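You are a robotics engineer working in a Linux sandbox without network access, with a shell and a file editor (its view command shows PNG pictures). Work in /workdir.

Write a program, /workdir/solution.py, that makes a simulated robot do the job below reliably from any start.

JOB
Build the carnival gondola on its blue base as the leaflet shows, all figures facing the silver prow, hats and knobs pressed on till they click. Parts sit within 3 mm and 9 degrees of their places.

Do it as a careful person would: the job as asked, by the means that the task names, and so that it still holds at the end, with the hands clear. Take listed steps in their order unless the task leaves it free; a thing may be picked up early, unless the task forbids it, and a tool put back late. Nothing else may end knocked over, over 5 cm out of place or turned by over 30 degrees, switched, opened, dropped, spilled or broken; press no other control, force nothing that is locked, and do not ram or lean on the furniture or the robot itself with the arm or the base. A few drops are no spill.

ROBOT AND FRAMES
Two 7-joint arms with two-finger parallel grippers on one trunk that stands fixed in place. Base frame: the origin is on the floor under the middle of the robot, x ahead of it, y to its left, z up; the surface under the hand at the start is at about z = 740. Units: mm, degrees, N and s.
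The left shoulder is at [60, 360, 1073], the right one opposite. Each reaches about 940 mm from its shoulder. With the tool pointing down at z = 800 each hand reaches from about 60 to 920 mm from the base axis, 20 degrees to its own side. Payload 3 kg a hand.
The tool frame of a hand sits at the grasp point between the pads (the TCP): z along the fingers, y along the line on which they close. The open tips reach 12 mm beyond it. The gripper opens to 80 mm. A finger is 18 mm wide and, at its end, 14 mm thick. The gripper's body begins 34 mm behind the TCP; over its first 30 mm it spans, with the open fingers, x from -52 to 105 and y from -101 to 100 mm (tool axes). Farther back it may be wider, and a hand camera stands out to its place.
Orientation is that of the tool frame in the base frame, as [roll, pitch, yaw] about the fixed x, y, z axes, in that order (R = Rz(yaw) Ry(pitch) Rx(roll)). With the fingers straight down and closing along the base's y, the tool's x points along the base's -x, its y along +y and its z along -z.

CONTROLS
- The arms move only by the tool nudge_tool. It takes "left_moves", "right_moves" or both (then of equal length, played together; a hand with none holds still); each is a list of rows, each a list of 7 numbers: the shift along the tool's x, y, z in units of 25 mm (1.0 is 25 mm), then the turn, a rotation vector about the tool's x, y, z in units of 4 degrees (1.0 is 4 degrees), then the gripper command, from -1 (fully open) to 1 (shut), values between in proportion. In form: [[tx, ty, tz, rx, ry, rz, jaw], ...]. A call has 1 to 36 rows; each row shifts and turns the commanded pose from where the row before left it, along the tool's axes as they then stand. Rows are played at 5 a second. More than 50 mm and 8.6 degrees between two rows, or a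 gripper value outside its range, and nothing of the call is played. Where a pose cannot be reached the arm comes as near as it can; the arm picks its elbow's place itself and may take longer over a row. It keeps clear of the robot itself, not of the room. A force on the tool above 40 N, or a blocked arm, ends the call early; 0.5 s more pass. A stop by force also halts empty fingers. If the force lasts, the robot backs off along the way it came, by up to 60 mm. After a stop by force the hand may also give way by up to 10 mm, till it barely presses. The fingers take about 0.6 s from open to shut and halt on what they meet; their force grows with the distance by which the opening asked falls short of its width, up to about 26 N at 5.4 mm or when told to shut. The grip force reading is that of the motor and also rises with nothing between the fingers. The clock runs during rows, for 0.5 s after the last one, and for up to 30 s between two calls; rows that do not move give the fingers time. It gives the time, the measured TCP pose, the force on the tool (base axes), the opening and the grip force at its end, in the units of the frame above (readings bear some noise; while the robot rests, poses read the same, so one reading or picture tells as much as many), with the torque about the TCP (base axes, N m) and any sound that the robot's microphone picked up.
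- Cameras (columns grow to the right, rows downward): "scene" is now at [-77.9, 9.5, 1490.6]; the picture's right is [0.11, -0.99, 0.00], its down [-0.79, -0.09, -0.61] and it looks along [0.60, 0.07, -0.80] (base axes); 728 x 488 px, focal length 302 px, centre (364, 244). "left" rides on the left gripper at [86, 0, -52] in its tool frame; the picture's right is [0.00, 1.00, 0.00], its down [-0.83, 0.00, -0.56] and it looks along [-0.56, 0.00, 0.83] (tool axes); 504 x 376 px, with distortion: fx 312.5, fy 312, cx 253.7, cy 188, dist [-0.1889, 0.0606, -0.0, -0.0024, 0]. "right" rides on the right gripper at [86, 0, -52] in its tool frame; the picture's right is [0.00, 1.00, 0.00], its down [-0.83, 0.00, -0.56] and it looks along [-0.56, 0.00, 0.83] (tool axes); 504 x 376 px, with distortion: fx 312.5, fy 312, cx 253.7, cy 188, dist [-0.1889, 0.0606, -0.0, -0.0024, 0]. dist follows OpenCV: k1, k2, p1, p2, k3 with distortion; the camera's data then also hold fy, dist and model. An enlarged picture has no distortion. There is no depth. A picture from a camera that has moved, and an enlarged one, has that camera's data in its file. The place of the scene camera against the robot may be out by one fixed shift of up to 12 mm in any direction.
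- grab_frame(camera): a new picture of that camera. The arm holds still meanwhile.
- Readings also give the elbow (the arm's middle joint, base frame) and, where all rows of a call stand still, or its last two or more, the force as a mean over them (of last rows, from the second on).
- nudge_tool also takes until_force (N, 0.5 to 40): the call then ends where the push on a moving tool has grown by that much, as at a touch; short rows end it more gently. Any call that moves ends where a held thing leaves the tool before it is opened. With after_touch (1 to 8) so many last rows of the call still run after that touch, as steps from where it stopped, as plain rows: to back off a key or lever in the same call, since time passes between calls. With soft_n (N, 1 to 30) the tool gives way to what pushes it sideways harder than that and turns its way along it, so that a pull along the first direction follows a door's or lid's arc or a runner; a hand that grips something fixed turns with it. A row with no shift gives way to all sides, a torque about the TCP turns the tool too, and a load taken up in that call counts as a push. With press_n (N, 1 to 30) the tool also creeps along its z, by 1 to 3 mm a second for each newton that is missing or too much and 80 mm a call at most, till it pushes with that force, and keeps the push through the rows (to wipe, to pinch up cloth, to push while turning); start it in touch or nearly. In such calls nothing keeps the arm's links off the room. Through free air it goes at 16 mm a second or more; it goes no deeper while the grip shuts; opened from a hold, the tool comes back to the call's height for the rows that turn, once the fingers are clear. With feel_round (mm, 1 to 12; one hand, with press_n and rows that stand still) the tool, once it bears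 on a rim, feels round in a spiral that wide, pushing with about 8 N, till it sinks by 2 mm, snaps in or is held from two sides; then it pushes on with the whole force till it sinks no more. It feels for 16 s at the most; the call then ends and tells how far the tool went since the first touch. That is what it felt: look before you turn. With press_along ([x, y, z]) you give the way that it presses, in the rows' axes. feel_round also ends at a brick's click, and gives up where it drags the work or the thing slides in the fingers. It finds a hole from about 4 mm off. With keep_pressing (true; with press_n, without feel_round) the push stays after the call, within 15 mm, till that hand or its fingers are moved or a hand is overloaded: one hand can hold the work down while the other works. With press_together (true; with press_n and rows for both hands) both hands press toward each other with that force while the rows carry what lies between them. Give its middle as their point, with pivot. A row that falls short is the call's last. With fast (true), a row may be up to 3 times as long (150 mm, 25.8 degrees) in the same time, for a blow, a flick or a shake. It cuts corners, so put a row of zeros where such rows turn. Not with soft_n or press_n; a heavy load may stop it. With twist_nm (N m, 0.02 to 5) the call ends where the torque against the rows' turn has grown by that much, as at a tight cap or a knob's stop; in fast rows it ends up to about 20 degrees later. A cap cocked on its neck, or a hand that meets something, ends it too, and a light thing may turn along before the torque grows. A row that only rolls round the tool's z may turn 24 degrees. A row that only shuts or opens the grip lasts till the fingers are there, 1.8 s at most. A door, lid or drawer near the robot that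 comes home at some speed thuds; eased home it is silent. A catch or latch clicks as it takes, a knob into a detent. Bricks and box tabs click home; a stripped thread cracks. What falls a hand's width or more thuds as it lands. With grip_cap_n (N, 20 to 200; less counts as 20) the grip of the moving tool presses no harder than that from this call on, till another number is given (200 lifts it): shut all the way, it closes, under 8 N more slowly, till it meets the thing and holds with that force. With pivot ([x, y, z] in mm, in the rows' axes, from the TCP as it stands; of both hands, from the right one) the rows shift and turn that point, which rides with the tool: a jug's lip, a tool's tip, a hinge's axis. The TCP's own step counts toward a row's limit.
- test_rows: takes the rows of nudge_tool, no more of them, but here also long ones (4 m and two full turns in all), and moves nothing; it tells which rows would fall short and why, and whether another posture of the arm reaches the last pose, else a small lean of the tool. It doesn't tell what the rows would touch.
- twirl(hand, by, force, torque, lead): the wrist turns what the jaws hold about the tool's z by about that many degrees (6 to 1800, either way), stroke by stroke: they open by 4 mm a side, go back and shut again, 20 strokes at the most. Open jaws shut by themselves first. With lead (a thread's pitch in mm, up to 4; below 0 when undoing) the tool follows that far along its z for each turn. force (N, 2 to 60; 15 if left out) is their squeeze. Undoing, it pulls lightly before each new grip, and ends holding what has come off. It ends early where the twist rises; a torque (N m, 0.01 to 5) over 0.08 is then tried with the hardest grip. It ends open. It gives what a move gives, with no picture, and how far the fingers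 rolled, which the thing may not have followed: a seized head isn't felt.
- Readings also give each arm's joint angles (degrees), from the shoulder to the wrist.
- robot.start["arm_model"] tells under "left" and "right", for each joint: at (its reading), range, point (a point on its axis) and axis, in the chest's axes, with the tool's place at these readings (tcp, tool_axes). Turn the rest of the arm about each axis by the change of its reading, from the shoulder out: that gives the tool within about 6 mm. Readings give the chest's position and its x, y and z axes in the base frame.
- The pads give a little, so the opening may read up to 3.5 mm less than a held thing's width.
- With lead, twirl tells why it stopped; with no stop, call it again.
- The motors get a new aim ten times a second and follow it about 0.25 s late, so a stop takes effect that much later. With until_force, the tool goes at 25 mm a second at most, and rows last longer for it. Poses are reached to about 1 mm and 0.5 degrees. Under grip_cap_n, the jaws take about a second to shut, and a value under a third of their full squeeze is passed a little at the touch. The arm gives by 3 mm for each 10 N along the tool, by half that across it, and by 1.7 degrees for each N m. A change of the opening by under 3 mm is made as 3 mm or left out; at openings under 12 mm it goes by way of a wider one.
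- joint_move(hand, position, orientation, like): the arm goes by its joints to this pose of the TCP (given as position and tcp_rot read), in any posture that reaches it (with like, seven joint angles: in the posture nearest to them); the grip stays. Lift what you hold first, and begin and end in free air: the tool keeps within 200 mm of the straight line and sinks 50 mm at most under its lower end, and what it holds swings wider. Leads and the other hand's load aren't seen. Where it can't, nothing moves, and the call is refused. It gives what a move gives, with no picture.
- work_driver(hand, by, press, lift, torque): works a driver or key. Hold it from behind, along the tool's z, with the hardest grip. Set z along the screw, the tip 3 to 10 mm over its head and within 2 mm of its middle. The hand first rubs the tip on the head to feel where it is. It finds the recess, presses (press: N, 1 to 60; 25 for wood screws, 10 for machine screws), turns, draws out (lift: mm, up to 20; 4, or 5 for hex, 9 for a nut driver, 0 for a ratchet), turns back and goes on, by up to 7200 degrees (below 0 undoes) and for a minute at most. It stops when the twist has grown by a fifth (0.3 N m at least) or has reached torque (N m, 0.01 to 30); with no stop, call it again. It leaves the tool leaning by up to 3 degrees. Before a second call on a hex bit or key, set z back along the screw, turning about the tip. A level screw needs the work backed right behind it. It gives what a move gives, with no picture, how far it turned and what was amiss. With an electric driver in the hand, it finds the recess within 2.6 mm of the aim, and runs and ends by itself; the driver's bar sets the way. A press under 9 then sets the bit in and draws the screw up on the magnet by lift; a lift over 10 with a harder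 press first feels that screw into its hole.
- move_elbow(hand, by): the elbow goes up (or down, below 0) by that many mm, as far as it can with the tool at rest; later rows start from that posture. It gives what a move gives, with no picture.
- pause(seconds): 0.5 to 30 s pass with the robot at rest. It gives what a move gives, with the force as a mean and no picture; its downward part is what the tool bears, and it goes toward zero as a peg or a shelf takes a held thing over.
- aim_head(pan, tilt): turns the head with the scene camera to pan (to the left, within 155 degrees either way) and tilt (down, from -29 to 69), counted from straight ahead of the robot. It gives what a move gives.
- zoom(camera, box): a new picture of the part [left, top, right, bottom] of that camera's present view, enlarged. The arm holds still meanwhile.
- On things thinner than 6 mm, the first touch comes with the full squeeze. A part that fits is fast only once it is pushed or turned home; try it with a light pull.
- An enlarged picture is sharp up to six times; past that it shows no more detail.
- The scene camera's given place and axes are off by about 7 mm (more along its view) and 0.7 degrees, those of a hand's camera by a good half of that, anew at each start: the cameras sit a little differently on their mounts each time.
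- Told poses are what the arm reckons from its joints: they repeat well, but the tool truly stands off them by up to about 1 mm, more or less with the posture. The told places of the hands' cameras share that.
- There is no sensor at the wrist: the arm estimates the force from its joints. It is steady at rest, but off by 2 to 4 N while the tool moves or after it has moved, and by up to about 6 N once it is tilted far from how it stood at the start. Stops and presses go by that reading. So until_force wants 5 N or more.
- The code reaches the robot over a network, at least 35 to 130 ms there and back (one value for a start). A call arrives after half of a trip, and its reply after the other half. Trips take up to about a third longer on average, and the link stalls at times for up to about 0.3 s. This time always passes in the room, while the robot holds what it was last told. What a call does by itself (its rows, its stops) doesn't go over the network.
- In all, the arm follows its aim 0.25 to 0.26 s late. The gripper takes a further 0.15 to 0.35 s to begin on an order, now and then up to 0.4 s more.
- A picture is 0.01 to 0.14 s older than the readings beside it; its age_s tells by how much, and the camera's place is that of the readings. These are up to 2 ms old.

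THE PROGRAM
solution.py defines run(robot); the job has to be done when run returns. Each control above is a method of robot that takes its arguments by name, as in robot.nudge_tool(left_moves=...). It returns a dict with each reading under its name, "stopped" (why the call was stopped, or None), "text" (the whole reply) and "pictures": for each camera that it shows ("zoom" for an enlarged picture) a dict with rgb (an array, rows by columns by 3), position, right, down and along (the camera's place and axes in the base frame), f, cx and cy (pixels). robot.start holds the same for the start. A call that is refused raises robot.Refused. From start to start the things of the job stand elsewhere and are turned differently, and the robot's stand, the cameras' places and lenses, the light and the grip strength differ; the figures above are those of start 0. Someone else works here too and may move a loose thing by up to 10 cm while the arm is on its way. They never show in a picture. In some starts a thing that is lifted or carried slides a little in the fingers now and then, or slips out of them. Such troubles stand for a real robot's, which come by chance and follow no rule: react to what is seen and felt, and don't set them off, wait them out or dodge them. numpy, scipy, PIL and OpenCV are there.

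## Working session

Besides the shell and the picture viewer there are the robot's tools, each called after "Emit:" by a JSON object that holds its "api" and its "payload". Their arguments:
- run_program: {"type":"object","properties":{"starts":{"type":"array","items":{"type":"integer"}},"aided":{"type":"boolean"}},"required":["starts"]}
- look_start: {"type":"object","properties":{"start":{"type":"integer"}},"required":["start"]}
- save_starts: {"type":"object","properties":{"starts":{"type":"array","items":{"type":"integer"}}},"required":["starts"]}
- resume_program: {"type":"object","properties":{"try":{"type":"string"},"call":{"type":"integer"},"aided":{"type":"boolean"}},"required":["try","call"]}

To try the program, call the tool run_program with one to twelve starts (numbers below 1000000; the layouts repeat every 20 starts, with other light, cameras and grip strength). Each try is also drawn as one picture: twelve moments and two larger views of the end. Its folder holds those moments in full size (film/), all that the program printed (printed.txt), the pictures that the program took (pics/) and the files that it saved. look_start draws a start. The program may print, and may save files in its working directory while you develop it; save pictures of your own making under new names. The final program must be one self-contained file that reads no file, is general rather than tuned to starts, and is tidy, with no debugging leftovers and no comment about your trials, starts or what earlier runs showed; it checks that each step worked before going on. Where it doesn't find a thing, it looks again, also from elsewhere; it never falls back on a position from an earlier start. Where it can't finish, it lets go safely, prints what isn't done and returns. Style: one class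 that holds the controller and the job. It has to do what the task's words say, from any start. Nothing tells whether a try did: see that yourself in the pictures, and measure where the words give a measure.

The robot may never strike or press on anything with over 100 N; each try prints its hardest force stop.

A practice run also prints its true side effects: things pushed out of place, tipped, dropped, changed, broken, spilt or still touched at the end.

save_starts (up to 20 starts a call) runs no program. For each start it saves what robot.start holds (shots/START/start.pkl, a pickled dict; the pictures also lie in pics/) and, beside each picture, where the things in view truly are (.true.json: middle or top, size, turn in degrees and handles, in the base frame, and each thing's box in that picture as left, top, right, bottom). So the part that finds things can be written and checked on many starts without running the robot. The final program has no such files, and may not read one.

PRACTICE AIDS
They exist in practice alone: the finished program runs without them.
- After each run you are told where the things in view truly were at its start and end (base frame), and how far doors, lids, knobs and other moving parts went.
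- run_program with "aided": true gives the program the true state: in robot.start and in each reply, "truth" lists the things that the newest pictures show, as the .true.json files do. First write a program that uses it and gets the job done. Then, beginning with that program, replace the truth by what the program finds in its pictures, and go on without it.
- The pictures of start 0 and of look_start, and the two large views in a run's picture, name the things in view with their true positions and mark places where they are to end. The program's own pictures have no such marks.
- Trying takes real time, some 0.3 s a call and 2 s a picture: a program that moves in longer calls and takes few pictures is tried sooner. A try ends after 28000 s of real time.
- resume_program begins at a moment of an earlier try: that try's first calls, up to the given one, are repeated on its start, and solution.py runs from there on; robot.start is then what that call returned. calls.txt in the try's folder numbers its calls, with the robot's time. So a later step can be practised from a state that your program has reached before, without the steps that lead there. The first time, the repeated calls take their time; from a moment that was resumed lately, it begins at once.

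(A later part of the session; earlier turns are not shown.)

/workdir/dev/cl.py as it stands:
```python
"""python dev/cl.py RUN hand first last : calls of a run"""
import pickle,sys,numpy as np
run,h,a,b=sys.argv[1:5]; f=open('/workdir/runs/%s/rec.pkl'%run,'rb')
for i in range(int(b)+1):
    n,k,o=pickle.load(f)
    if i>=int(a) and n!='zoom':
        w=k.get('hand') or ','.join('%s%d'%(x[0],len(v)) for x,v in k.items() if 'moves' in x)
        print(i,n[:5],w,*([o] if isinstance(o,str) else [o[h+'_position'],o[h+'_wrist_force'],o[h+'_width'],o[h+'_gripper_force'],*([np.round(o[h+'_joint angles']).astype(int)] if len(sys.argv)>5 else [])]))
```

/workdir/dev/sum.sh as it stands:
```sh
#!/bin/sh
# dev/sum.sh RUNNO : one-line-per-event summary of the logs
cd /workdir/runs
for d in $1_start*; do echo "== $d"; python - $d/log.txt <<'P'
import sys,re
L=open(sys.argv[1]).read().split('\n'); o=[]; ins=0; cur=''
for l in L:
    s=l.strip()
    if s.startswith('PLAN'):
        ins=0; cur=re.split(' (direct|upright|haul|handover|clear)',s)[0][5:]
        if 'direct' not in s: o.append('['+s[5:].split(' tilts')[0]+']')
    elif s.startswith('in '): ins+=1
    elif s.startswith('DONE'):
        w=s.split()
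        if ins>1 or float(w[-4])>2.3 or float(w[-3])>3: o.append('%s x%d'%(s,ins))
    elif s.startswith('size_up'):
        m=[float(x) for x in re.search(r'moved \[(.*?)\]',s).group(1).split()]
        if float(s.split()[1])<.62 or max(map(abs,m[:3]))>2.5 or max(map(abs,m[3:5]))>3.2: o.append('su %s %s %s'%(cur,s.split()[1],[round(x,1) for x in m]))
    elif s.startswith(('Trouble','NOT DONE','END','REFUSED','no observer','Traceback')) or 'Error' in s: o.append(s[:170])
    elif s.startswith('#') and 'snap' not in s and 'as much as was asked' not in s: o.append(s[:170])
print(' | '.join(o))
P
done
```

Emit:
{"api": "run_program", "payload": {"starts": [247,244,236,237,238,239,240,241,245,248]}}

```text
start 247: the program ran to its end; ended at 1365 s after 865 calls; force stops 0; side effects: none; picture: runs/033_start247/film.png
truly, at the start (base frame, mm): gondola hull middle [396.0, -20.0, 773.0], turned -90.0 degrees; red seat middle [338.0, 163.0, 772.0], turned -88.0 degrees; pink lady figure middle [408.0, 336.0, 776.0], turned -9.0 degrees; purple gentleman figure middle [509.0, 226.0, 776.0], turned -122.0 degrees; striped gondolier figure middle [534.0, 294.0, 776.0], turned -179.0 degrees; silver prow comb middle [583.0, -270.0, 793.0], turned -90.0 degrees; gold stern curl middle [523.0, -261.0, 783.0], turned -90.0 degrees; wooden oar middle [463.0, -280.0, 797.0], turned -90.0 degrees; little lantern middle [655.0, -231.0, 764.0], turned -178.0 degrees; red striped pole middle [533.0, -365.0, 810.0], turned -90.0 degrees; blue striped pole middle [468.0, -365.0, 810.0], turned -90.0 degrees; straw hat middle [407.0, 259.0, 756.0], turned 175.0 degrees; black hat middle [533.0, 329.0, 757.0], turned -90.0 degrees; gold knob middle [546.0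, -277.0, 758.0], turned 121.0 degrees; gondola leaflet middle [838.0, 8.0, 873.0], turned -78.0 degrees; canal base middle [533.0, -20.0, 763.0], turned -90.0 degrees
truly, at the end (base frame, mm): gondola hull middle [525.0, -20.0, 789.0], turned -90.0 degrees; red seat middle [526.0, 17.0, 796.0], turned -90.0 degrees; pink lady figure middle [526.0, 15.0, 812.0], turned -90.0 degrees; purple gentleman figure middle [525.0, -48.0, 800.0], turned -91.0 degrees; striped gondolier figure middle [526.0, 60.0, 823.0], turned -90.0 degrees; silver prow comb middle [525.0, -148.0, 827.0], turned -90.0 degrees; gold stern curl middle [526.0, 98.0, 817.0], turned -90.0 degrees; wooden oar middle [488.0, 93.0, 796.0], turned -90.0 degrees; little lantern middle [525.0, -104.0, 807.0], turned 179.0 degrees; red striped pole middle [580.0, 15.0, 809.0], turned -66.0 degrees; blue striped pole middle [580.0, -60.0, 809.0], turned -55.0 degrees; straw hat middle [526.0, 60.0, 847.0], turned 161.0 degrees; black hat middle [525.0, -51.0, 826.0], turned -92.0 degrees; gold knob middle [580.0, 15.0, 868.0], turned -120.0 degrees; red tape gun middle [487.0, -786.0, 769.0], turned 10.0 degrees

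start 244: the program ran to its end; ended at 2659 s after 741 calls; force stops 0; side effects: go sofa on the floor; picture: runs/033_start244/film.png
truly, at the start (base frame, mm): gondola hull middle [496.0, -20.0, 773.0], turned -90.0 degrees; red seat middle [438.0, 119.0, 772.0], turned 6.0 degrees; pink lady figure middle [652.0, 202.0, 776.0], turned 104.0 degrees; purple gentleman figure middle [640.0, 385.0, 776.0], turned -23.0 degrees; striped gondolier figure middle [536.0, 295.0, 776.0], turned -150.0 degrees; silver prow comb middle [683.0, -269.0, 793.0], turned -90.0 degrees; gold stern curl middle [623.0, -260.0, 783.0], turned -90.0 degrees; wooden oar middle [563.0, -279.0, 797.0], turned -90.0 degrees; little lantern middle [735.0, -355.0, 764.0], turned -20.0 degrees; red striped pole middle [633.0, -365.0, 810.0], turned -90.0 degrees; blue striped pole middle [568.0, -365.0, 810.0], turned -90.0 degrees; straw hat middle [600.0, 226.0, 756.0], turned 97.0 degrees; black hat middle [633.0, 329.0, 757.0], turned -90.0 degrees; gold knob middle [774.0, -247.0, 747.0], turned -179.0 degrees; gold knob middle [619.0, -334.0, 758.0], turned 66.0 degrees; gondola work board middle [558.0, -20.0, 754.0], turned -90.0 degrees
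truly, at the end (base frame, mm): gondola hull middle [623.0, -19.0, 793.0], turned -91.0 degrees; red seat middle [273.0, 627.0, 15.0], turned 160.0 degrees; pink lady figure middle [652.0, 202.0, 776.0], turned 104.0 degrees; purple gentleman figure middle [640.0, 385.0, 776.0], turned -23.0 degrees; striped gondolier figure middle [536.0, 295.0, 776.0], turned -150.0 degrees; silver prow comb middle [619.0, -144.0, 838.0], turned -91.0 degrees; gold stern curl middle [626.0, 101.0, 816.0], turned -91.0 degrees; wooden oar middle [563.0, -279.0, 797.0], turned -90.0 degrees; little lantern middle [735.0, -355.0, 764.0], turned -20.0 degrees; red striped pole middle [633.0, -365.0, 810.0], turned -90.0 degrees; blue striped pole middle [568.0, -365.0, 810.0], turned -90.0 degrees; straw hat middle [600.0, 226.0, 756.0], turned 97.0 degrees; black hat middle [633.0, 329.0, 757.0], turned -90.0 degrees; gold knob middle [774.0, -247.0, 747.0], turned -179.0 degrees; gondola leaflet middle [884.0, 44.0, 873.0], turned -91.0 degrees; canal base middle [633.0, -20.0, 763.0], turned -90.0 degrees

start 236: the program ran to its end; ended at 1179 s after 759 calls; force stops 0; side effects: none; picture: runs/033_start236/film.png
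truly, at the start (base frame, mm): gondola hull middle [396.0, -70.0, 773.0], turned -90.0 degrees; red seat middle [659.0, 144.0, 761.0], turned -64.0 degrees; pink lady figure middle [327.0, -63.0, 776.0], turned -6.0 degrees; purple gentleman figure middle [364.0, 161.0, 776.0], turned 153.0 degrees; striped gondolier figure middle [432.0, 240.0, 776.0], turned -83.0 degrees; silver prow comb middle [583.0, -319.0, 793.0], turned -90.0 degrees; gold stern curl middle [523.0, -310.0, 783.0], turned -90.0 degrees; wooden oar middle [463.0, -329.0, 797.0], turned -90.0 degrees; little lantern middle [436.0, -410.0, 775.0], turned -23.0 degrees; red striped pole middle [533.0, -415.0, 810.0], turned -90.0 degrees; blue striped pole middle [468.0, -415.0, 810.0], turned -90.0 degrees; straw hat middle [362.0, 117.0, 756.0], turned -135.0 degrees; black hat middle [533.0, 279.0, 757.0], turned -90.0 degrees; gold knob middle [562.0, -311.0, 758.0], turned -89.0 degrees; gold knob middle [563.0, -381.0, 758.0], turned 95.0 degrees; folded teal t-shirt middle [613.0, -604.0, 771.0], turned -89.0 degrees
truly, at the end (base frame, mm): gondola hull middle [526.0, -69.0, 789.0], turned -90.0 degrees; red seat middle [526.0, -33.0, 796.0], turned -90.0 degrees; pink lady figure middle [526.0, -36.0, 812.0], turned -88.0 degrees; purple gentleman figure middle [525.0, -97.0, 800.0], turned -90.0 degrees; striped gondolier figure middle [526.0, 11.0, 823.0], turned -90.0 degrees; silver prow comb middle [525.0, -198.0, 827.0], turned -90.0 degrees; gold stern curl middle [526.0, 49.0, 817.0], turned -90.0 degrees; wooden oar middle [488.0, 43.0, 796.0], turned -90.0 degrees; little lantern middle [525.0, -154.0, 807.0], turned -180.0 degrees; red striped pole middle [580.0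, -34.0, 809.0], turned -55.0 degrees; blue striped pole middle [580.0, -110.0, 809.0], turned -62.0 degrees; straw hat middle [526.0, 11.0, 847.0], turned -146.0 degrees; black hat middle [525.0, -101.0, 825.0], turned -91.0 degrees; gold knob middle [580.0, -34.0, 868.0], turned 101.0 degrees; gold knob middle [580.0, -110.0, 868.0], turned -87.0 degrees; red tape gun middle [487.0, -836.0, 769.0], turned 10.0 degrees

start 237: the program ran to its end; ended at 1305 s after 821 calls; force stops 0; side effects: none; picture: runs/033_start237/film.png
truly, at the start (base frame, mm): gondola hull middle [396.0, -20.0, 773.0], turned -90.0 degrees; red seat middle [392.0, 278.0, 772.0], turned 26.0 degrees; pink lady figure middle [606.0, 221.0, 776.0], turned 152.0 degrees; purple gentleman figure middle [340.0, 122.0, 776.0], turned -110.0 degrees; striped gondolier figure middle [455.0, 266.0, 776.0], turned -78.0 degrees; silver prow comb middle [583.0, -269.0, 793.0], turned -90.0 degrees; gold stern curl middle [523.0, -260.0, 783.0], turned -90.0 degrees; wooden oar middle [463.0, -279.0, 797.0], turned -90.0 degrees; little lantern middle [615.0, -350.0, 775.0], turned 101.0 degrees; red striped pole middle [533.0, -365.0, 810.0], turned -90.0 degrees; blue striped pole middle [468.0, -365.0, 810.0], turned -90.0 degrees; straw hat middle [471.0, 354.0, 756.0], turned 103.0 degrees; black hat middle [533.0, 329.0, 757.0], turned -90.0 degrees; gold knob middle [527.0, -332.0, 758.0], turned 37.0 degrees; gold knob middle [564.0, -357.0, 758.0], turned -83.0 degrees; canal base middle [533.0, -20.0, 763.0], turned -90.0 degrees
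truly, at the end (base frame, mm): gondola hull middle [525.0, -19.0, 789.0], turned -90.0 degrees; red seat middle [525.0, 17.0, 796.0], turned -90.0 degrees; pink lady figure middle [526.0, 14.0, 812.0], turned -91.0 degrees; purple gentleman figure middle [525.0, -47.0, 800.0], turned -91.0 degrees; striped gondolier figure middle [526.0, 61.0, 823.0], turned -90.0 degrees; silver prow comb middle [524.0, -147.0, 827.0], turned -90.0 degrees; gold stern curl middle [526.0, 99.0, 817.0], turned -89.0 degrees; wooden oar middle [487.0, 93.0, 796.0], turned -90.0 degrees; little lantern middle [525.0, -104.0, 807.0], turned 0.0 degrees; red striped pole middle [580.0, 16.0, 809.0], turned -49.0 degrees; blue striped pole middle [580.0, -59.0, 809.0], turned -52.0 degrees; straw hat middle [526.0, 61.0, 847.0], turned 72.0 degrees; black hat middle [525.0, -50.0, 825.0], turned -91.0 degrees; gold knob middle [580.0, 16.0, 868.0], turned 22.0 degrees; red tape gun middle [487.0, -786.0, 769.0], turned 10.0 degrees

start 238: the program ran to its end; ended at 1041 s after 701 calls; force stops 0; side effects: none; picture: runs/033_start238/film.png
truly, at the start (base frame, mm): gondola hull middle [496.0, -20.0, 773.0], turned -90.0 degrees; red seat middle [742.0, 279.0, 761.0], turned -6.0 degrees; pink lady figure middle [445.0, 3.0, 776.0], turned -93.0 degrees; purple gentleman figure middle [436.0, 183.0, 776.0], turned 85.0 degrees; striped gondolier figure middle [548.0, 316.0, 776.0], turned 95.0 degrees; silver prow comb middle [683.0, -269.0, 793.0], turned -90.0 degrees; gold stern curl middle [623.0, -260.0, 783.0], turned -90.0 degrees; wooden oar middle [563.0, -279.0, 797.0], turned -90.0 degrees; little lantern middle [730.0, -251.0, 764.0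], turned -74.0 degrees; red striped pole middle [633.0, -365.0, 810.0], turned -90.0 degrees; blue striped pole middle [568.0, -365.0, 810.0], turned -90.0 degrees; straw hat middle [676.0, 195.0, 756.0], turned 121.0 degrees; black hat middle [633.0, 329.0, 757.0], turned -90.0 degrees; gold knob middle [536.0, -358.0, 758.0], turned 40.0 degrees; gold knob middle [494.0, -334.0, 758.0], turned 81.0 degrees; gondola work board middle [558.0, -20.0, 754.0], turned -90.0 degrees
truly, at the end (base frame, mm): gondola hull middle [625.0, -19.0, 789.0], turned -90.0 degrees; red seat middle [625.0, 17.0, 796.0], turned -90.0 degrees; pink lady figure middle [625.0, 14.0, 812.0], turned -90.0 degrees; purple gentleman figure middle [625.0, -48.0, 800.0], turned -90.0 degrees; striped gondolier figure middle [625.0, 60.0, 823.0], turned -90.0 degrees; silver prow comb middle [626.0, -148.0, 827.0], turned -90.0 degrees; gold stern curl middle [625.0, 99.0, 817.0], turned -90.0 degrees; wooden oar middle [587.0, 93.0, 796.0], turned -90.0 degrees; little lantern middle [625.0, -105.0, 807.0], turned 0.0 degrees; red striped pole middle [680.0, 16.0, 809.0], turned -64.0 degrees; blue striped pole middle [680.0, -59.0, 809.0], turned -64.0 degrees; straw hat middle [625.0, 60.0, 847.0], turned 123.0 degrees; black hat middle [625.0, -51.0, 825.0], turned -91.0 degrees; gold knob middle [680.0, 16.0, 869.0], turned -63.0 degrees

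start 239: the program ran to its end; ended at 1188 s after 744 calls; force stops 0; side effects: none; picture: runs/033_start239/film.png
truly, at the start (base frame, mm): gondola hull middle [376.0, -128.0, 773.0], turned 104.0 degrees; red seat middle [362.0, 174.0, 772.0], turned -71.0 degrees; pink lady figure middle [581.0, 320.0, 776.0], turned 104.0 degrees; purple gentleman figure middle [376.0, 234.0, 776.0], turned 61.0 degrees; striped gondolier figure middle [635.0, 199.0, 765.0], turned -33.0 degrees; silver prow comb middle [583.0, -270.0, 793.0], turned -90.0 degrees; gold stern curl middle [523.0, -261.0, 783.0], turned -90.0 degrees; wooden oar middle [463.0, -280.0, 797.0], turned -90.0 degrees; little lantern middle [512.0, -338.0, 775.0], turned -79.0 degrees; red striped pole middle [533.0, -365.0, 810.0], turned -90.0 degrees; blue striped pole middle [468.0, -365.0, 810.0], turned -90.0 degrees; straw hat middle [430.0, 305.0, 756.0], turned 83.0 degrees; black hat middle [533.0, 329.0, 757.0], turned -90.0 degrees; gold knob middle [379.0, -367.0, 758.0], turned -156.0 degrees; gold knob middle [496.0, -310.0, 758.0], turned -95.0 degrees; gondola leaflet middle [786.0, -61.0, 873.0], turned -75.0 degrees
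truly, at the end (base frame, mm): gondola hull middle [525.0, -20.0, 789.0], turned -90.0 degrees; red seat middle [526.0, 17.0, 796.0], turned -90.0 degrees; pink lady figure middle [526.0, 14.0, 812.0], turned -90.0 degrees; purple gentleman figure middle [526.0, -47.0, 800.0], turned -90.0 degrees; striped gondolier figure middle [525.0, 61.0, 823.0], turned -91.0 degrees; silver prow comb middle [525.0, -148.0, 827.0], turned -90.0 degrees; gold stern curl middle [525.0, 99.0, 817.0], turned -90.0 degrees; wooden oar middle [487.0, 93.0, 797.0], turned -90.0 degrees; little lantern middle [525.0, -105.0, 807.0], turned 0.0 degrees; red striped pole middle [580.0, 15.0, 809.0], turned -48.0 degrees; blue striped pole middle [580.0, -60.0, 809.0], turned -55.0 degrees; straw hat middle [525.0, 61.0, 847.0], turned 69.0 degrees; black hat middle [526.0, -51.0, 826.0], turned -90.0 degrees; gold knob middle [580.0, -60.0, 868.0], turned -66.0 degrees; gold knob middle [580.0, 15.0, 868.0], turned -83.0 degrees; red tape gun middle [487.0, -786.0, 769.0], turned 10.0 degrees

start 240: the program ran to its end; ended at 1461 s after 863 calls; force stops 0; side effects: none; picture: runs/033_start240/film.png
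truly, at the start (base frame, mm): gondola hull middle [389.0, 73.0, 773.0], turned -81.0 degrees; red seat middle [553.0, 463.0, 766.0], turned 57.0 degrees; pink lady figure middle [377.0, 273.0, 776.0], turned -52.0 degrees; purple gentleman figure middle [634.0, 384.0, 765.0], turned 30.0 degrees; striped gondolier figure middle [490.0, 332.0, 776.0], turned 160.0 degrees; silver prow comb middle [583.0, -219.0, 793.0], turned -90.0 degrees; gold stern curl middle [523.0, -210.0, 783.0], turned -90.0 degrees; wooden oar middle [463.0, -229.0, 797.0], turned -90.0 degrees; little lantern middle [664.0, -273.0, 764.0], turned 150.0 degrees; red striped pole middle [533.0, -315.0, 810.0], turned -90.0 degrees; blue striped pole middle [468.0, -315.0, 810.0], turned -90.0 degrees; straw hat middle [626.0, 304.0, 752.0], turned 29.0 degrees; black hat middle [533.0, 379.0, 757.0], turned -90.0 degrees; gold knob middle [658.0, -308.0, 747.0], turned 66.0 degrees; gold knob middle [519.0, -263.0, 758.0], turned -109.0 degrees; canal base middle [533.0, 30.0, 763.0], turned -90.0 degrees
truly, at the end (base frame, mm): gondola hull middle [526.0, 30.0, 789.0], turned -90.0 degrees; red seat middle [526.0, 67.0, 796.0], turned -90.0 degrees; pink lady figure middle [526.0, 64.0, 812.0], turned -90.0 degrees; purple gentleman figure middle [526.0, 2.0, 800.0], turned -90.0 degrees; striped gondolier figure middle [525.0, 110.0, 823.0], turned -89.0 degrees; silver prow comb middle [527.0, -98.0, 827.0], turned -90.0 degrees; gold stern curl middle [525.0, 148.0, 817.0], turned -90.0 degrees; wooden oar middle [488.0, 143.0, 796.0], turned -90.0 degrees; little lantern middle [527.0, -55.0, 807.0], turned 90.0 degrees; red striped pole middle [581.0, 66.0, 809.0], turned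 -44.0 degrees; blue striped pole middle [581.0, -9.0, 809.0], turned -62.0 degrees; straw hat middle [525.0, 110.0, 847.0], turned -41.0 degrees; black hat middle [526.0, -2.0, 825.0], turned -91.0 degrees; gold knob middle [581.0, 66.0, 868.0], turned -76.0 degrees; red tape gun middle [487.0, -736.0, 769.0], turned 10.0 degrees; brown carton left bottom flap middle [408.0, -910.0, 748.0], turned to 0.0 degrees (shut 90.0, open 0.0)
truly, parts that move: brown carton left bottom flap turns from 90 (shut) to 0 (open) degrees: 0 at the start, 0 to 0 on the way, 0 at the end

start 241: the program ran to its end; ended at 1709 s after 974 calls; force stops 0; side effects: none; picture: runs/033_start241/film.png
truly, at the start (base frame, mm): gondola hull middle [446.0, -120.0, 773.0], turned -90.0 degrees; red seat middle [587.0, 309.0, 767.0], turned 125.0 degrees; pink lady figure middle [679.0, 96.0, 765.0], turned 124.0 degrees; purple gentleman figure middle [404.0, 81.0, 776.0], turned 56.0 degrees; striped gondolier figure middle [462.0, 245.0, 776.0], turned -105.0 degrees; silver prow comb middle [633.0, -369.0, 793.0], turned -90.0 degrees; gold stern curl middle [573.0, -360.0, 783.0], turned -90.0 degrees; wooden oar middle [513.0, -379.0, 797.0], turned -90.0 degrees; little lantern middle [485.0, -339.0, 775.0], turned 131.0 degrees; red striped pole middle [583.0, -465.0, 810.0], turned -90.0 degrees; blue striped pole middle [518.0, -465.0, 810.0], turned -90.0 degrees; straw hat middle [404.0, 140.0, 756.0], turned -14.0 degrees; black hat middle [583.0, 229.0, 757.0], turned -90.0 degrees; gold knob middle [596.0, -369.0, 758.0], turned 5.0 degrees; gold knob middle [606.0, -404.0, 758.0], turned -26.0 degrees; gondola work board middle [508.0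, -120.0, 754.0], turned -90.0 degrees
truly, at the end (base frame, mm): gondola hull middle [575.0, -120.0, 789.0], turned -90.0 degrees; red seat middle [576.0, -84.0, 796.0], turned -90.0 degrees; pink lady figure middle [576.0, -87.0, 812.0], turned -91.0 degrees; purple gentleman figure middle [575.0, -148.0, 800.0], turned -90.0 degrees; striped gondolier figure middle [575.0, -40.0, 823.0], turned -89.0 degrees; silver prow comb middle [575.0, -248.0, 827.0], turned -90.0 degrees; gold stern curl middle [575.0, -2.0, 817.0], turned -90.0 degrees; wooden oar middle [537.0, -7.0, 796.0], turned -90.0 degrees; little lantern middle [575.0, -205.0, 807.0], turned 89.0 degrees; red striped pole middle [630.0, -85.0, 809.0], turned -53.0 degrees; blue striped pole middle [630.0, -160.0, 809.0], turned -52.0 degrees; straw hat middle [575.0, -40.0, 847.0], turned -42.0 degrees; black hat middle [575.0, -152.0, 826.0], turned -91.0 degrees; gold knob middle [630.0, -85.0, 868.0], turned 49.0 degrees

start 245: the program ran to its end; ended at 1218 s after 758 calls; force stops 0; side effects: none; picture: runs/033_start245/film.png
truly, at the start (base frame, mm): gondola hull middle [396.0, 30.0, 773.0], turned -90.0 degrees; red seat middle [421.0, 310.0, 772.0], turned 38.0 degrees; pink lady figure middle [464.0, 439.0, 776.0], turned 169.0 degrees; purple gentleman figure middle [383.0, 253.0, 776.0], turned -87.0 degrees; striped gondolier figure middle [652.0, 387.0, 749.0], turned -90.0 degrees; silver prow comb middle [583.0, -219.0, 793.0], turned -90.0 degrees; gold stern curl middle [523.0, -210.0, 783.0], turned -90.0 degrees; wooden oar middle [463.0, -229.0, 797.0], turned -90.0 degrees; little lantern middle [551.0, -246.0, 775.0], turned 88.0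 degrees; red striped pole middle [533.0, -315.0, 810.0], turned -90.0 degrees; blue striped pole middle [468.0, -315.0, 810.0], turned -90.0 degrees; straw hat middle [684.0, 266.0, 745.0], turned 42.0 degrees; black hat middle [533.0, 379.0, 757.0], turned -90.0 degrees; gold knob middle [499.0, -268.0, 758.0], turned 84.0 degrees; canal base middle [533.0, 30.0, 763.0], turned -90.0 degrees; gondola leaflet middle [792.0, -27.0, 873.0], turned -107.0 degrees
truly, at the end (base frame, mm): gondola hull middle [525.0, 30.0, 789.0], turned -90.0 degrees; red seat middle [525.0, 67.0, 796.0], turned -90.0 degrees; pink lady figure middle [525.0, 64.0, 812.0], turned -89.0 degrees; purple gentleman figure middle [526.0, 2.0, 800.0], turned -90.0 degrees; striped gondolier figure middle [525.0, 110.0, 823.0], turned -92.0 degrees; silver prow comb middle [526.0, -98.0, 827.0], turned -90.0 degrees; gold stern curl middle [525.0, 149.0, 817.0], turned -90.0 degrees; wooden oar middle [487.0, 143.0, 796.0], turned -90.0 degrees; little lantern middle [526.0, -55.0, 807.0], turned 90.0 degrees; red striped pole middle [580.0, 65.0, 809.0], turned -62.0 degrees; blue striped pole middle [580.0, -9.0, 809.0], turned -56.0 degrees; straw hat middle [525.0, 111.0, 848.0], turned 29.0 degrees; black hat middle [526.0, -1.0, 825.0], turned -91.0 degrees; gold knob middle [580.0, 65.0, 868.0], turned 59.0 degrees; red tape gun middle [487.0, -736.0, 769.0], turned 10.0 degrees; brown carton left bottom flap middle [408.0, -910.0, 748.0], turned to 0.0 degrees (shut 90.0, open 0.0)
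truly, parts that move: brown carton left bottom flap turns from 90 (shut) to 0 (open) degrees: 0 at the start, 0 to 0 on the way, 0 at the end

start 248: the program ran to its end; ended at 1709 s after 989 calls; force stops 0; side effects: none; picture: runs/033_start248/film.png
truly, at the start (base frame, mm): gondola hull middle [396.0, -20.0, 773.0], turned -90.0 degrees; red seat middle [595.0, 358.0, 772.0], turned -98.0 degrees; pink lady figure middle [344.0, 205.0, 776.0], turned -131.0 degrees; purple gentleman figure middle [434.0, 343.0, 776.0], turned -154.0 degrees; striped gondolier figure middle [334.0, 8.0, 776.0], turned -123.0 degrees; silver prow comb middle [583.0, -269.0, 793.0], turned -90.0 degrees; gold stern curl middle [523.0, -260.0, 783.0], turned -90.0 degrees; wooden oar middle [463.0, -279.0, 797.0], turned -90.0 degrees; little lantern middle [661.0, -249.0, 764.0], turned -67.0 degrees; red striped pole middle [533.0, -365.0, 810.0], turned -90.0 degrees; blue striped pole middle [468.0, -365.0, 810.0], turned -90.0 degrees; straw hat middle [665.0, 260.0, 745.0], turned -116.0 degrees; black hat middle [533.0, 329.0, 757.0], turned -90.0 degrees; gold knob middle [647.0, -301.0, 747.0], turned -76.0 degrees; gold knob middle [551.0, -229.0, 758.0], turned -19.0 degrees; canal base middle [533.0, -20.0, 763.0], turned -90.0 degrees
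truly, at the end (base frame, mm): gondola hull middle [525.0, -20.0, 789.0], turned -90.0 degrees; red seat middle [525.0, 17.0, 796.0], turned -90.0 degrees; pink lady figure middle [526.0, 14.0, 812.0], turned -90.0 degrees; purple gentleman figure middle [525.0, -48.0, 800.0], turned -91.0 degrees; striped gondolier figure middle [526.0, 60.0, 823.0], turned -90.0 degrees; silver prow comb middle [524.0, -149.0, 827.0], turned -90.0 degrees; gold stern curl middle [526.0, 98.0, 817.0], turned -91.0 degrees; wooden oar middle [487.0, 93.0, 796.0], turned -90.0 degrees; little lantern middle [525.0, -105.0, 807.0], turned -1.0 degrees; red striped pole middle [580.0, 15.0, 809.0], turned -54.0 degrees; blue striped pole middle [580.0, -60.0, 809.0], turned -51.0 degrees; straw hat middle [526.0, 60.0, 847.0], turned -127.0 degrees; black hat middle [525.0, -51.0, 825.0], turned -91.0 degrees; gold knob middle [580.0, -60.0, 868.0], turned -86.0 degrees; gold knob middle [580.0, 15.0, 869.0], turned -43.0 degrees; red tape gun middle [487.0, -786.0, 769.0], turned 10.0 degrees
```

```bash
cd /workdir; dev/sum.sh 033 | cut -c1-1800; cat /tmp/mc.txt | grep -v "^  "; awk '/PLAN hull/{f=1} f' runs/033_start244/log.txt | cut -c1-250 | head -80
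```

```text
== 033_start236
DONE lantern 0.35 0.9 t 512.3 x2 | su first knob 0.54 [-0.2, -0.4, -1.2, 0.5, -0.5, -0.0] | NOT DONE first knob 1.99 1.1 t 1007.0 | [second knob haul right 2.55 40 34] | END not done: [] t 1178.8 cpu 237
== 033_start237
DONE oar 2.03 2.4 t 837.8 x3 | [first knob haul right 4.38 32 39] | Trouble: the first knob is not where it was | [first knob haul right 4.25 32 39] | [second knob haul right 3.79 37 37] | END not done: [] t 1305.3 cpu 282
== 033_start238
[second knob haul right 3.23 37 37] | DONE second knob 2.23 4.2 t 1001.5 x1 | END not done: [] t 1040.8 cpu 154
== 033_start239
DONE oar 1.88 2.6 t 871.8 x2 | [second knob haul left 2.82 34 34] | END not done: [] t 1187.5 cpu 261
== 033_start240
# 293 joint_move ['heard: thud, thud', 'stopped (right hand): the held thing left the tool; the commanded pose is now the measured one'] | Trouble: the lantern slipped out of the fingers | [lantern haul left 3.65 56 68] | Trouble: the fingers met something beside the lantern | su lantern 1.02 [-2.2, -0.8, 1.2, -0.9, 4.6, 1.8] | DONE oar 2.48 2.8 t 1069.1 x2 | [second knob haul right 4.51 32 39] | [second knob haul right 1.7 34 34] | END not done: [] t 1460.9 cpu 349
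== 033_start241
# 442 nudge_tool ['stopped in row 5 (right hand): the held thing left the tool; the commanded pose is now the measured one'] | Trouble: the gondolier slipped out of the fingers | [gondolier upright right 4.43 37 43] | [first knob haul right 4.74 43 37] | [second knob haul right 3.96 39 39] | # 893 nudge_tool ['heard: thud', 'stopped in row 8 (right hand): the held thing left the tool; the commanded pose is now the measured one'] | Trouble: the second knob slipped out of the fingers | END not done: [] t 1708.6 cpu 507
== 033_start244
su curl 0.52 [-3.5, -0.1, -0.7, 0.3, 2.4, 0.7] | su curl 0.53 [-0.0, -0.0, 0.0, -0.0, 0.0, -0.1] | su curl 0.94 [4.1, -0.2, -6.1, -0.1, -2.9, -0.0] | su curl 0.99 [2.0, -1.0, 2.7, -0.7, 1.7, 0.0] | DONE curl 0.53 1.1 t 282.7 x2 | Trouble: the seat is not where it was | # 294 nudge_tool ['the right wrist leant on something, up to 5 N'] | # 295 nudge_tool ['the right wrist leant on something, up to 5 N', 'heard: thud, thud'] | Trouble: SABOTAGE seat | Trouble: the seat is not to be seen | Traceback (most recent call last): | END not done: ['seat', 'lantern', 'gondolier', 'lady', 'gentleman', 'straw hat', 'black hat', 'oar', 'red pole', 'blue pole', 'first knob', 'second knob'] t 2659.1 cpu 25
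== 033_start245
[gondolier upright left 3.89 37 37] | su blue pole 0.92 [1.0, 2.0, 3.4, -0.1, -0.1, 3.8] | NOT DONE blue pole 3.64 0.2 t 991.0 | [second knob haul right 3.69 38 38] | END not done: [] t 1218.3 cpu 219
== 033_start247
Trouble: the hull is not where it was | Trouble: SABOTAGE seat | REFUSED 463 joint_move it found no way there; nothing moved | # 464 nudge_tool ['left hand out of reach, approached as far as the arm can: row 8 (row 8: the arm would meet the other arm; short by 18.0 mm and 4.0 degrees)'] | Trouble: the arm fell short | DONE oar 1.96 2.1 t 1008.4 x2 | [first knob haul left 3.55 38 38] | [second knob haul right 3.96 37 37] | END not done: [] t 1365.0 cpu 320
== 033_start248
su hull 0.96 [0.6, 0.3, -6.0, -0.2, -2.1, 0.2] | DONE oar 1.94 2.1 t 1205.0 x4 | su blue pole 0.74 [-0.1, -0.0, 10.7, 0.1, 0.1, -0.1] | Trouble: the blue pole does not go in | [first knob haul right 4.65 45 39] | [second knob haul right 3.41 38 38] | END not done: [] t 1708.7 cpu 512
comb [1. 1. 1.] 32
lantern [1. 1. 1.] 31
gentleman [1. 1. 1.] 96
straw hat [0.96 1.   1.  ] 108
black hat [1. 1. 1.] 121
oar [1. 1. 1.] 130
blue pole [1. 1. 1.] 168
second knob [0.96 0.96 1.  ] 75
PLAN hull direct left 0.03 70 70 tilts [1, 0] call 113
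   pregrasp 1.03 [ 0.01 -0.74 -0.23]
   grip 49.5 50 [-0.13 -0.2   0.02  0.01  0.17 -0.01]
   size_up 0.96 [0.54 0.64 0.88 0.83] moved [-0.67  0.21  0.63  0.77  0.25  0.1 ] drift [-0.36  0.14 -0.76] rel [-0.33  0.31 28.13  0.69  0.1  -0.  ] par [-0.65 -0.2   0.67 -0.01  0.08  0.03]
   size_up 0.92 [0.54 0.67 0.88 0.83] moved [ 0.1  -0.19 -0.13 -0.04  0.04 -0.07] drift [-0.22 -0.27 -0.81] rel [-0.37  0.03 15.38  0.16  0.11  0.02] par [-0.2  -0.09  0.68 -0.01  0.11  0.03]
   in -0.02 [-0.2   0.38  0.02 -0.16  0.01 -0.02] [-1.2, 1.6, 0.6]
   size_up 0.90 [0.63 0.7  0.85 0.86] moved [ 0.3   0.57 -0.04  0.43 -0.11  0.13] drift [-0.39 -0.09 -0.6 ] rel [ 0.36  0.64 -0.14  0.4   0.01  0.12] par [-0.27 -0.17  0.78  0.01 -0.01  0.03]
   DONE hull 0.63 0.4 t 211.4
PLAN curl direct right 0.43 24 24 tilts [15, 15] call 141
   pregrasp 1.08 [ 0.37 -0.13  0.4 ]
   grip 4.0 4 [ 0.09  0.2  -0.05 -0.03 -0.11  0.13]
   size_up 0.52 [0.64 0.69 0.24 0.28 0.59 0.7  0.53 0.62] moved [-3.5  -0.05 -0.72  0.35  2.36  0.74] drift [ 0.11 -0.13 -0.25] rel [-3.08 -0.96 33.16  0.77  2.36  0.58] par [-0.51  0.52  0.01 -0.46  0.08 -0.02]
   size_up 0.53 [0.66 0.72 0.24 0.27 0.67 0.73 0.61 0.63] moved [-0.04 -0.    0.   -0.02  0.02 -0.05] drift [ 0.66 -0.54 -0.11] rel [ 0.1   0.26 20.82  0.13  0.1   0.07] par [-0.22  0.69 -0.14 -0.53  0.26 -0.16]
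   # 174 nudge_tool ["stopped in row 14 (right hand): the force on the tool changed by as much as was asked; the commanded pose now lies on the row's line, as far along as the tool got"]
   in 16.01 [  3.61  -0.75 -15.65   0.25  -0.11  -0.03] [0.2, -0.1, 3.9]
   size_up 0.94 [0.79 0.86 0.69 0.74 0.66 0.76 0.44 0.53] moved [ 4.06 -0.16 -6.11 -0.13 -2.86 -0.02] drift [-3.71 -4.72 -2.4 ] rel [ 7.56 -1.44 23.14 -1.32 -1.91  0.43] par [-1.41  0.93 -0.94  0.33 -0.59 -0.45]
   size_up 0.99 [0.81 0.87 0.72 0.75 0.68 0.8  0.53 0.59] moved [-0.17  0.04  0.2  -0.07 -0.   -0.5 ] drift [-3.09 -4.05 -2.25] rel [ 2.05 -1.03 20.14 -0.51  0.47 -0.37] par [-1.41  1.1  -1.36  0.43 -1.08 -0.61]
   in 1.95 [ 2.39  0.69 -1.39 -0.48 -0.27 -0.16] [-0.7, 0.5, 6.3]
   size_up 0.99 [0.82 0.85 0.73 0.76 0.69 0.83 0.54 0.58] moved [ 2.03 -0.99  2.72 -0.69  1.66  0.03] drift [-0.14 -0.92  0.77] rel [ 0.01  0.13  0.18 -0.09  0.92 -0.56] par [ 0.55 -0.06  1.2  -0.17 -0.34 -0.01]
   DONE curl 0.53 1.1 t 282.7
PLAN comb direct right 0.03 24 24 tilts [2, 0] call 195
   pregrasp 1.04 [-0.05 -0.33  0.01]
   grip 4.0 4 [-0.34 -0.26  0.08 -0.13  0.   -0.17]
   size_up 0.93 [0.75 0.82 0.59 0.78 0.61 0.7  0.72 0.77] moved [-0.44  0.08  0.34 -0.1   0.41  0.28] drift [ 1.01 -1.53 -0.18] rel [-0.86  0.98 34.01 -0.08  0.33  0.12] par [ 0.55 -0.31  0.53  0.2   0.07  0.06]
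   size_up 0.95 [0.75 0.81 0.63 0.74 0.6  0.76 0.71 0.77] moved [ 0.14 -0.02  0.04 -0.03 -0.1   0.01] drift [ 0.83 -0.65 -0.11] rel [ 0.   -0.01 21.06 -0.33  0.27  0.11] par [ 0.55 -0.21  0.73  0.42  0.03  0.08]
   in 0.26 [ 0.24 -0.01 -0.21 -0.33 -0.27 -0.11] [-1.3, -0.6, 4.3]
   size_up 1.00 [0.78 0.82 0.65 0.71 0.58 0.78 0.67 0.79] moved [-0.26 -0.16  0.27 -0.73  1.59  0.21] drift [ 0.77 -0.75 -0.14] rel [-0.74 -0.35  0.6  -0.75  1.37 -0.02] par [ 1.03 -0.02  0.39  0.44  0.25  0.3 ]
   DONE comb 0.44 1.6 t 325.6
PLAN seat direct left 0.4 53 53 tilts [0, 0] call 229
   pregrasp 0.01 [ 0.19 -0.68 -1.98]
Trouble: the seat is not where it was
   base [633.82 -20.   765.29  -0.     0.   -89.93] [0.75 0.76]
   inspect seat 2 0.21 [458.46  89.69 754.53  15.91  13.54 176.16] 
   inspect seat 3 0.17 [ 455.2    92.4   753.03  -21.08   -1.08 -173.57] 
   spot seat [0.04 0.79]
   inspect seat 2 0.94 [488.7   96.08 749.76  -0.07   0.38   5.09] 
PLAN seat direct left 0.39 53 53 tilts [0, 0] call 279
   pregrasp 1.07 [0.2  0.62 1.4 ]
   grip 6.4 5.7 [-0.23 -0.02 -0.36  0.01  0.22  0.34]
   # 294 nudge_tool ['the right wrist leant on something, up to 5 N']
   # 295 nudge_tool ['the right wrist leant on something, up to 5 N', 'heard: thud, thud']
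Trouble: SABOTAGE seat
   base [633.3  -19.72 766.62  -0.     0.   -89.93] [0.76 0.77]
   spot seat [0.05 0.08 0.08 0.06 0.04 0.03 0.42 0.41 0.28 0.38 0.06]
   inspect seat 2 0.3 [628.89 -45.3  795.46 -97.82 100.02  43.21] 
   inspect seat 3 0.24 [629.26 -44.4  793.32 -95.7   97.78  45.68] 
   spot seat [0.05 0.08 0.08 0.06 0.04 0.03 0.43 0.28 0.06]
   inspect seat 2 0.37 [643.43 -46.62 817.51 166.3   -4.24 -61.68] 
   inspect seat 3 0.25 [616.03 -28.36 805.49  -0.24 133.24  -4.07] 
   spot seat [0.05 0.04 0.06 0.12 0.13 0.13 0.29 0.3  0.32 0.34]
   spot seat [0.07 0.   0.   0.07 0.   0.03 0.56 0.25 0.5  0.46 0.36]
   inspect seat 2 0.38 [624.35 -39.58 799.75   0.7  128.68 123.97] 
   inspect seat 3 0.3 [608.95 -18.07 797.36 119.87   1.95 130.23] 
   spot seat [0.08 0.09 0.05 0.1  0.07 0.07 0.72]
   inspect seat 2 0.21 [598.98  58.54 816.13 119.81  10.18 120.8 ] 
   inspect seat 3 0.16 [ 634.47   33.79  815.67 -105.01   99.75   51.88] 
   spot seat [0.   0.   0.   0.08 0.06 0.  ]
   spot seat [0.08 0.07 0.08 0.09 0.45 0.09 0.92]
   inspect seat 2 0.45 [623.85 -59.21 809.84 -92.24  94.66  48.74] 
   inspect seat 3 0.33 [650.36 -34.91 812.96  -3.55 -93.32   0.02] 
   spot seat [0.05 0.06 0.05 0.06 0.05 0.06 0.81]
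   inspect seat 2 0.33 [647.37 -50.54 810.54 155.68  -3.81 -85.58] 
   inspect seat 3 0.25 [647.12 -38.64 805.25 156.08  -4.49 -84.98] 
   spot seat [0.   0.01 0.01 0.01 0.01 0.01]
   spot seat [0.05 0.18 0.04 0.32 0.14 0.33 0.41]
   spot seat [0.   0.27 0.24 0.51 0.05 0.1 ]
   inspect seat 2 0.07 [ 724.08 -326.78  767.56   85.35   25.85   35.34] 
   inspect seat 3 0.04 [ 729.42 -332.69  752.17   49.74   12.13   39.42] 
   spot seat [0.   0.02 0.04 0.05 0.01 0.51 0.32 0.87]
   inspect seat 2 0.31 [616.74 -29.11 793.31  -1.88 122.01   1.11] 
   inspect seat 3 0.36 [606.42 -35.78 810.34   0.11 127.16  -4.89] 
Trouble: the seat is not to be seen
   base [633.76 -19.19 764.6   -0.     0.   -89.91] [0.69 0.69]
   spot seat [0.04 0.07 0.05 0.05 0.04 0.04 0.46 0.43 0.29 0.36 0.08]
   inspect seat 2 0.1 [ 646.29  -31.99  796.6  -150.92    8.64   61.78] 
   inspect seat 3 0.25 [608.96 -44.93 784.77  70.35   3.15 162.32] 
   spot seat [0.04 0.07 0.05 0.05 0.04 0.04 0.43 0.29 0.36 0.08]
   inspect seat 2 0.31 [ 623.12  -21.52  809.57  -29.51 -151.25   58.32] 
   inspect seat 3 0.24 [617.42 -60.28 811.71 -92.39  98.2   37.94] 
   spot seat [0.07 0.05 0.04 0.1  0.07 0.04 0.91]
```

View /workdir/runs/033_start244/film.png

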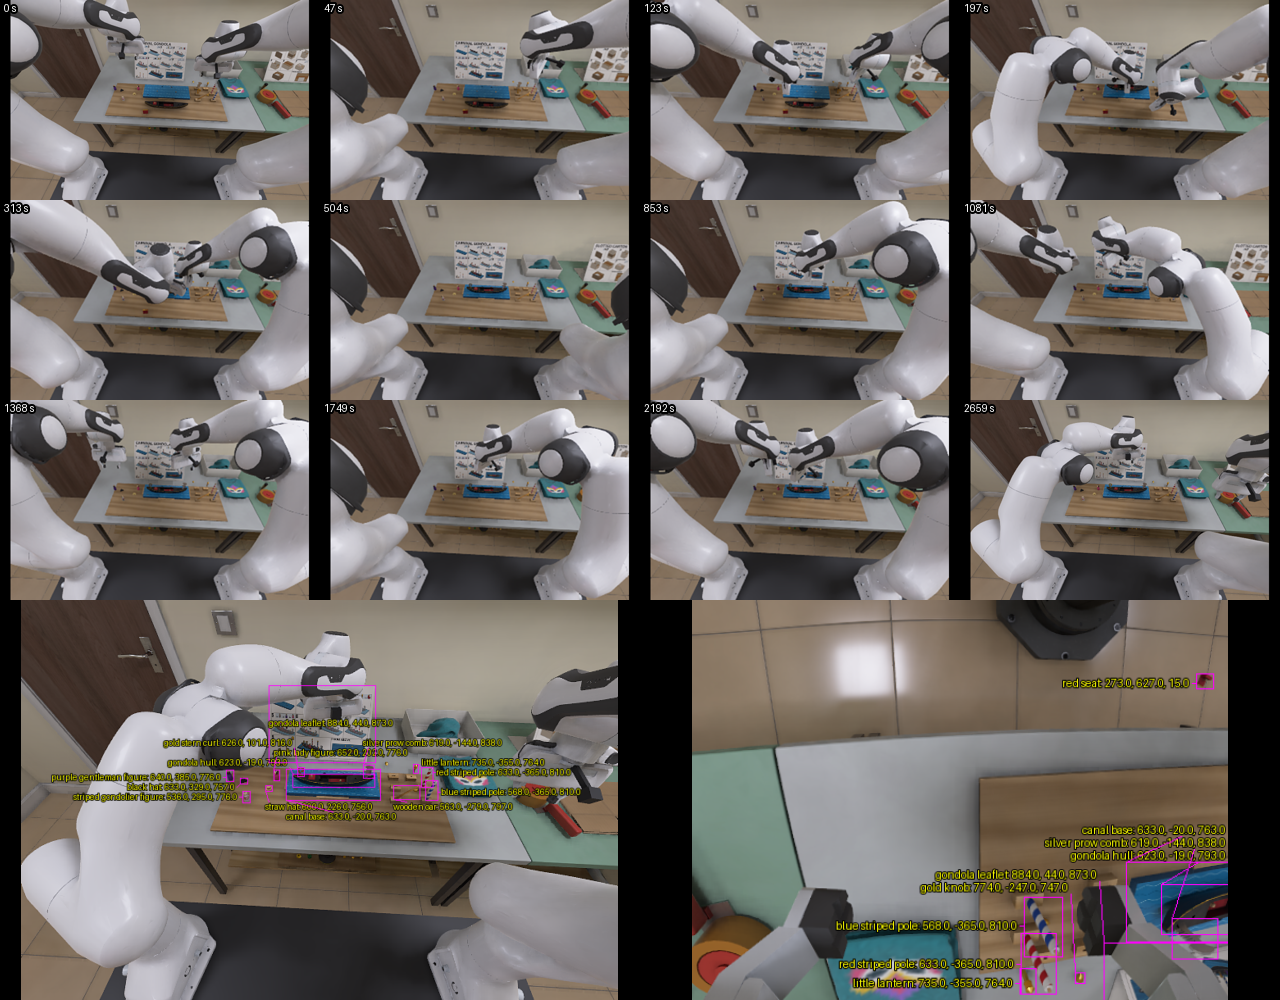

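```bash
cd /workdir && ls && cat build.sh && wc -l src/*.py && python dev/cl.py 033_start244 left 285 296; grep "inspect seat\|PLAN seat" runs/033_start247/log.txt
```

```text
build.sh
data
dev
mont.py
pics
runs
shots
solution.py
src
src_017
start0
#!/bin/sh
# build.sh            : final build (lines ending in #D are dropped)
# build.sh dev/..py   : dev build
cd /workdir
if [ $# = 0 ]; then cat src/*.py | grep -v '#D$' > solution.py; else cat src/*.py "$@" > solution.py; fi
python -c "import ast;ast.parse(open('solution.py').read())"; wc -l solution.py
   196 src/1_geom.py
   222 src/2_models.py
   202 src/3_vision.py
   372 src/3b_search.py
   225 src/4_arm.py
  1023 src/6_job.py
  2240 total
285 nudge r11 [465.0, 207.7, 926.7] [-2.3, -1.5, -0.2] 80.1 0.1
286 nudge r2 [465.0, 207.7, 926.7] [-2.3, -1.4, -0.2] 80.1 0.1
287 nudge r9 [465.0, 207.7, 926.7] [-2.6, -1.8, 0.4] 80.1 0.2
288 joint left [352.8, 434.0, 1003.0] [-0.1, -2.0, -1.9] 80.1 0.0
289 joint left [239.7, 660.2, 1079.4] [-0.8, 0.7, -2.4] 80.1 0.0
290 nudge r4 [240.4, 660.2, 1079.2] [-1.3, 1.0, -2.2] 80.1 0.0
291 joint right [240.4, 660.1, 1079.2] [-2.0, 0.4, -2.2] 80.1 0.1
292 joint right [240.4, 660.2, 1079.2] [-2.5, -0.7, -2.0] 80.1 0.0
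293 joint right [240.3, 660.2, 1079.3] [-3.4, -1.8, -2.2] 80.1 0.1
294 nudge r8 [240.1, 660.1, 1079.3] [-3.5, -2.1, -2.0] 80.1 0.1
295 nudge r2 [240.2, 660.1, 1079.3] [-3.4, -2.2, -2.1] 80.1 0.0
296 nudge r2 [240.5, 660.2, 1079.2] [-2.6, -1.0, -1.3] 80.1 0.0
   inspect seat 2 0.9 [337.74 163.44 749.15   0.01   0.22 -87.5 ] 
PLAN seat direct right 0.31 53 53 tilts [0, 0] call 269
   inspect seat 2 0.95 [303.22  27.17 749.1   -0.16   0.15 179.9 ] 
PLAN seat direct left 0.41 53 53 tilts [0, 0] call 312
```

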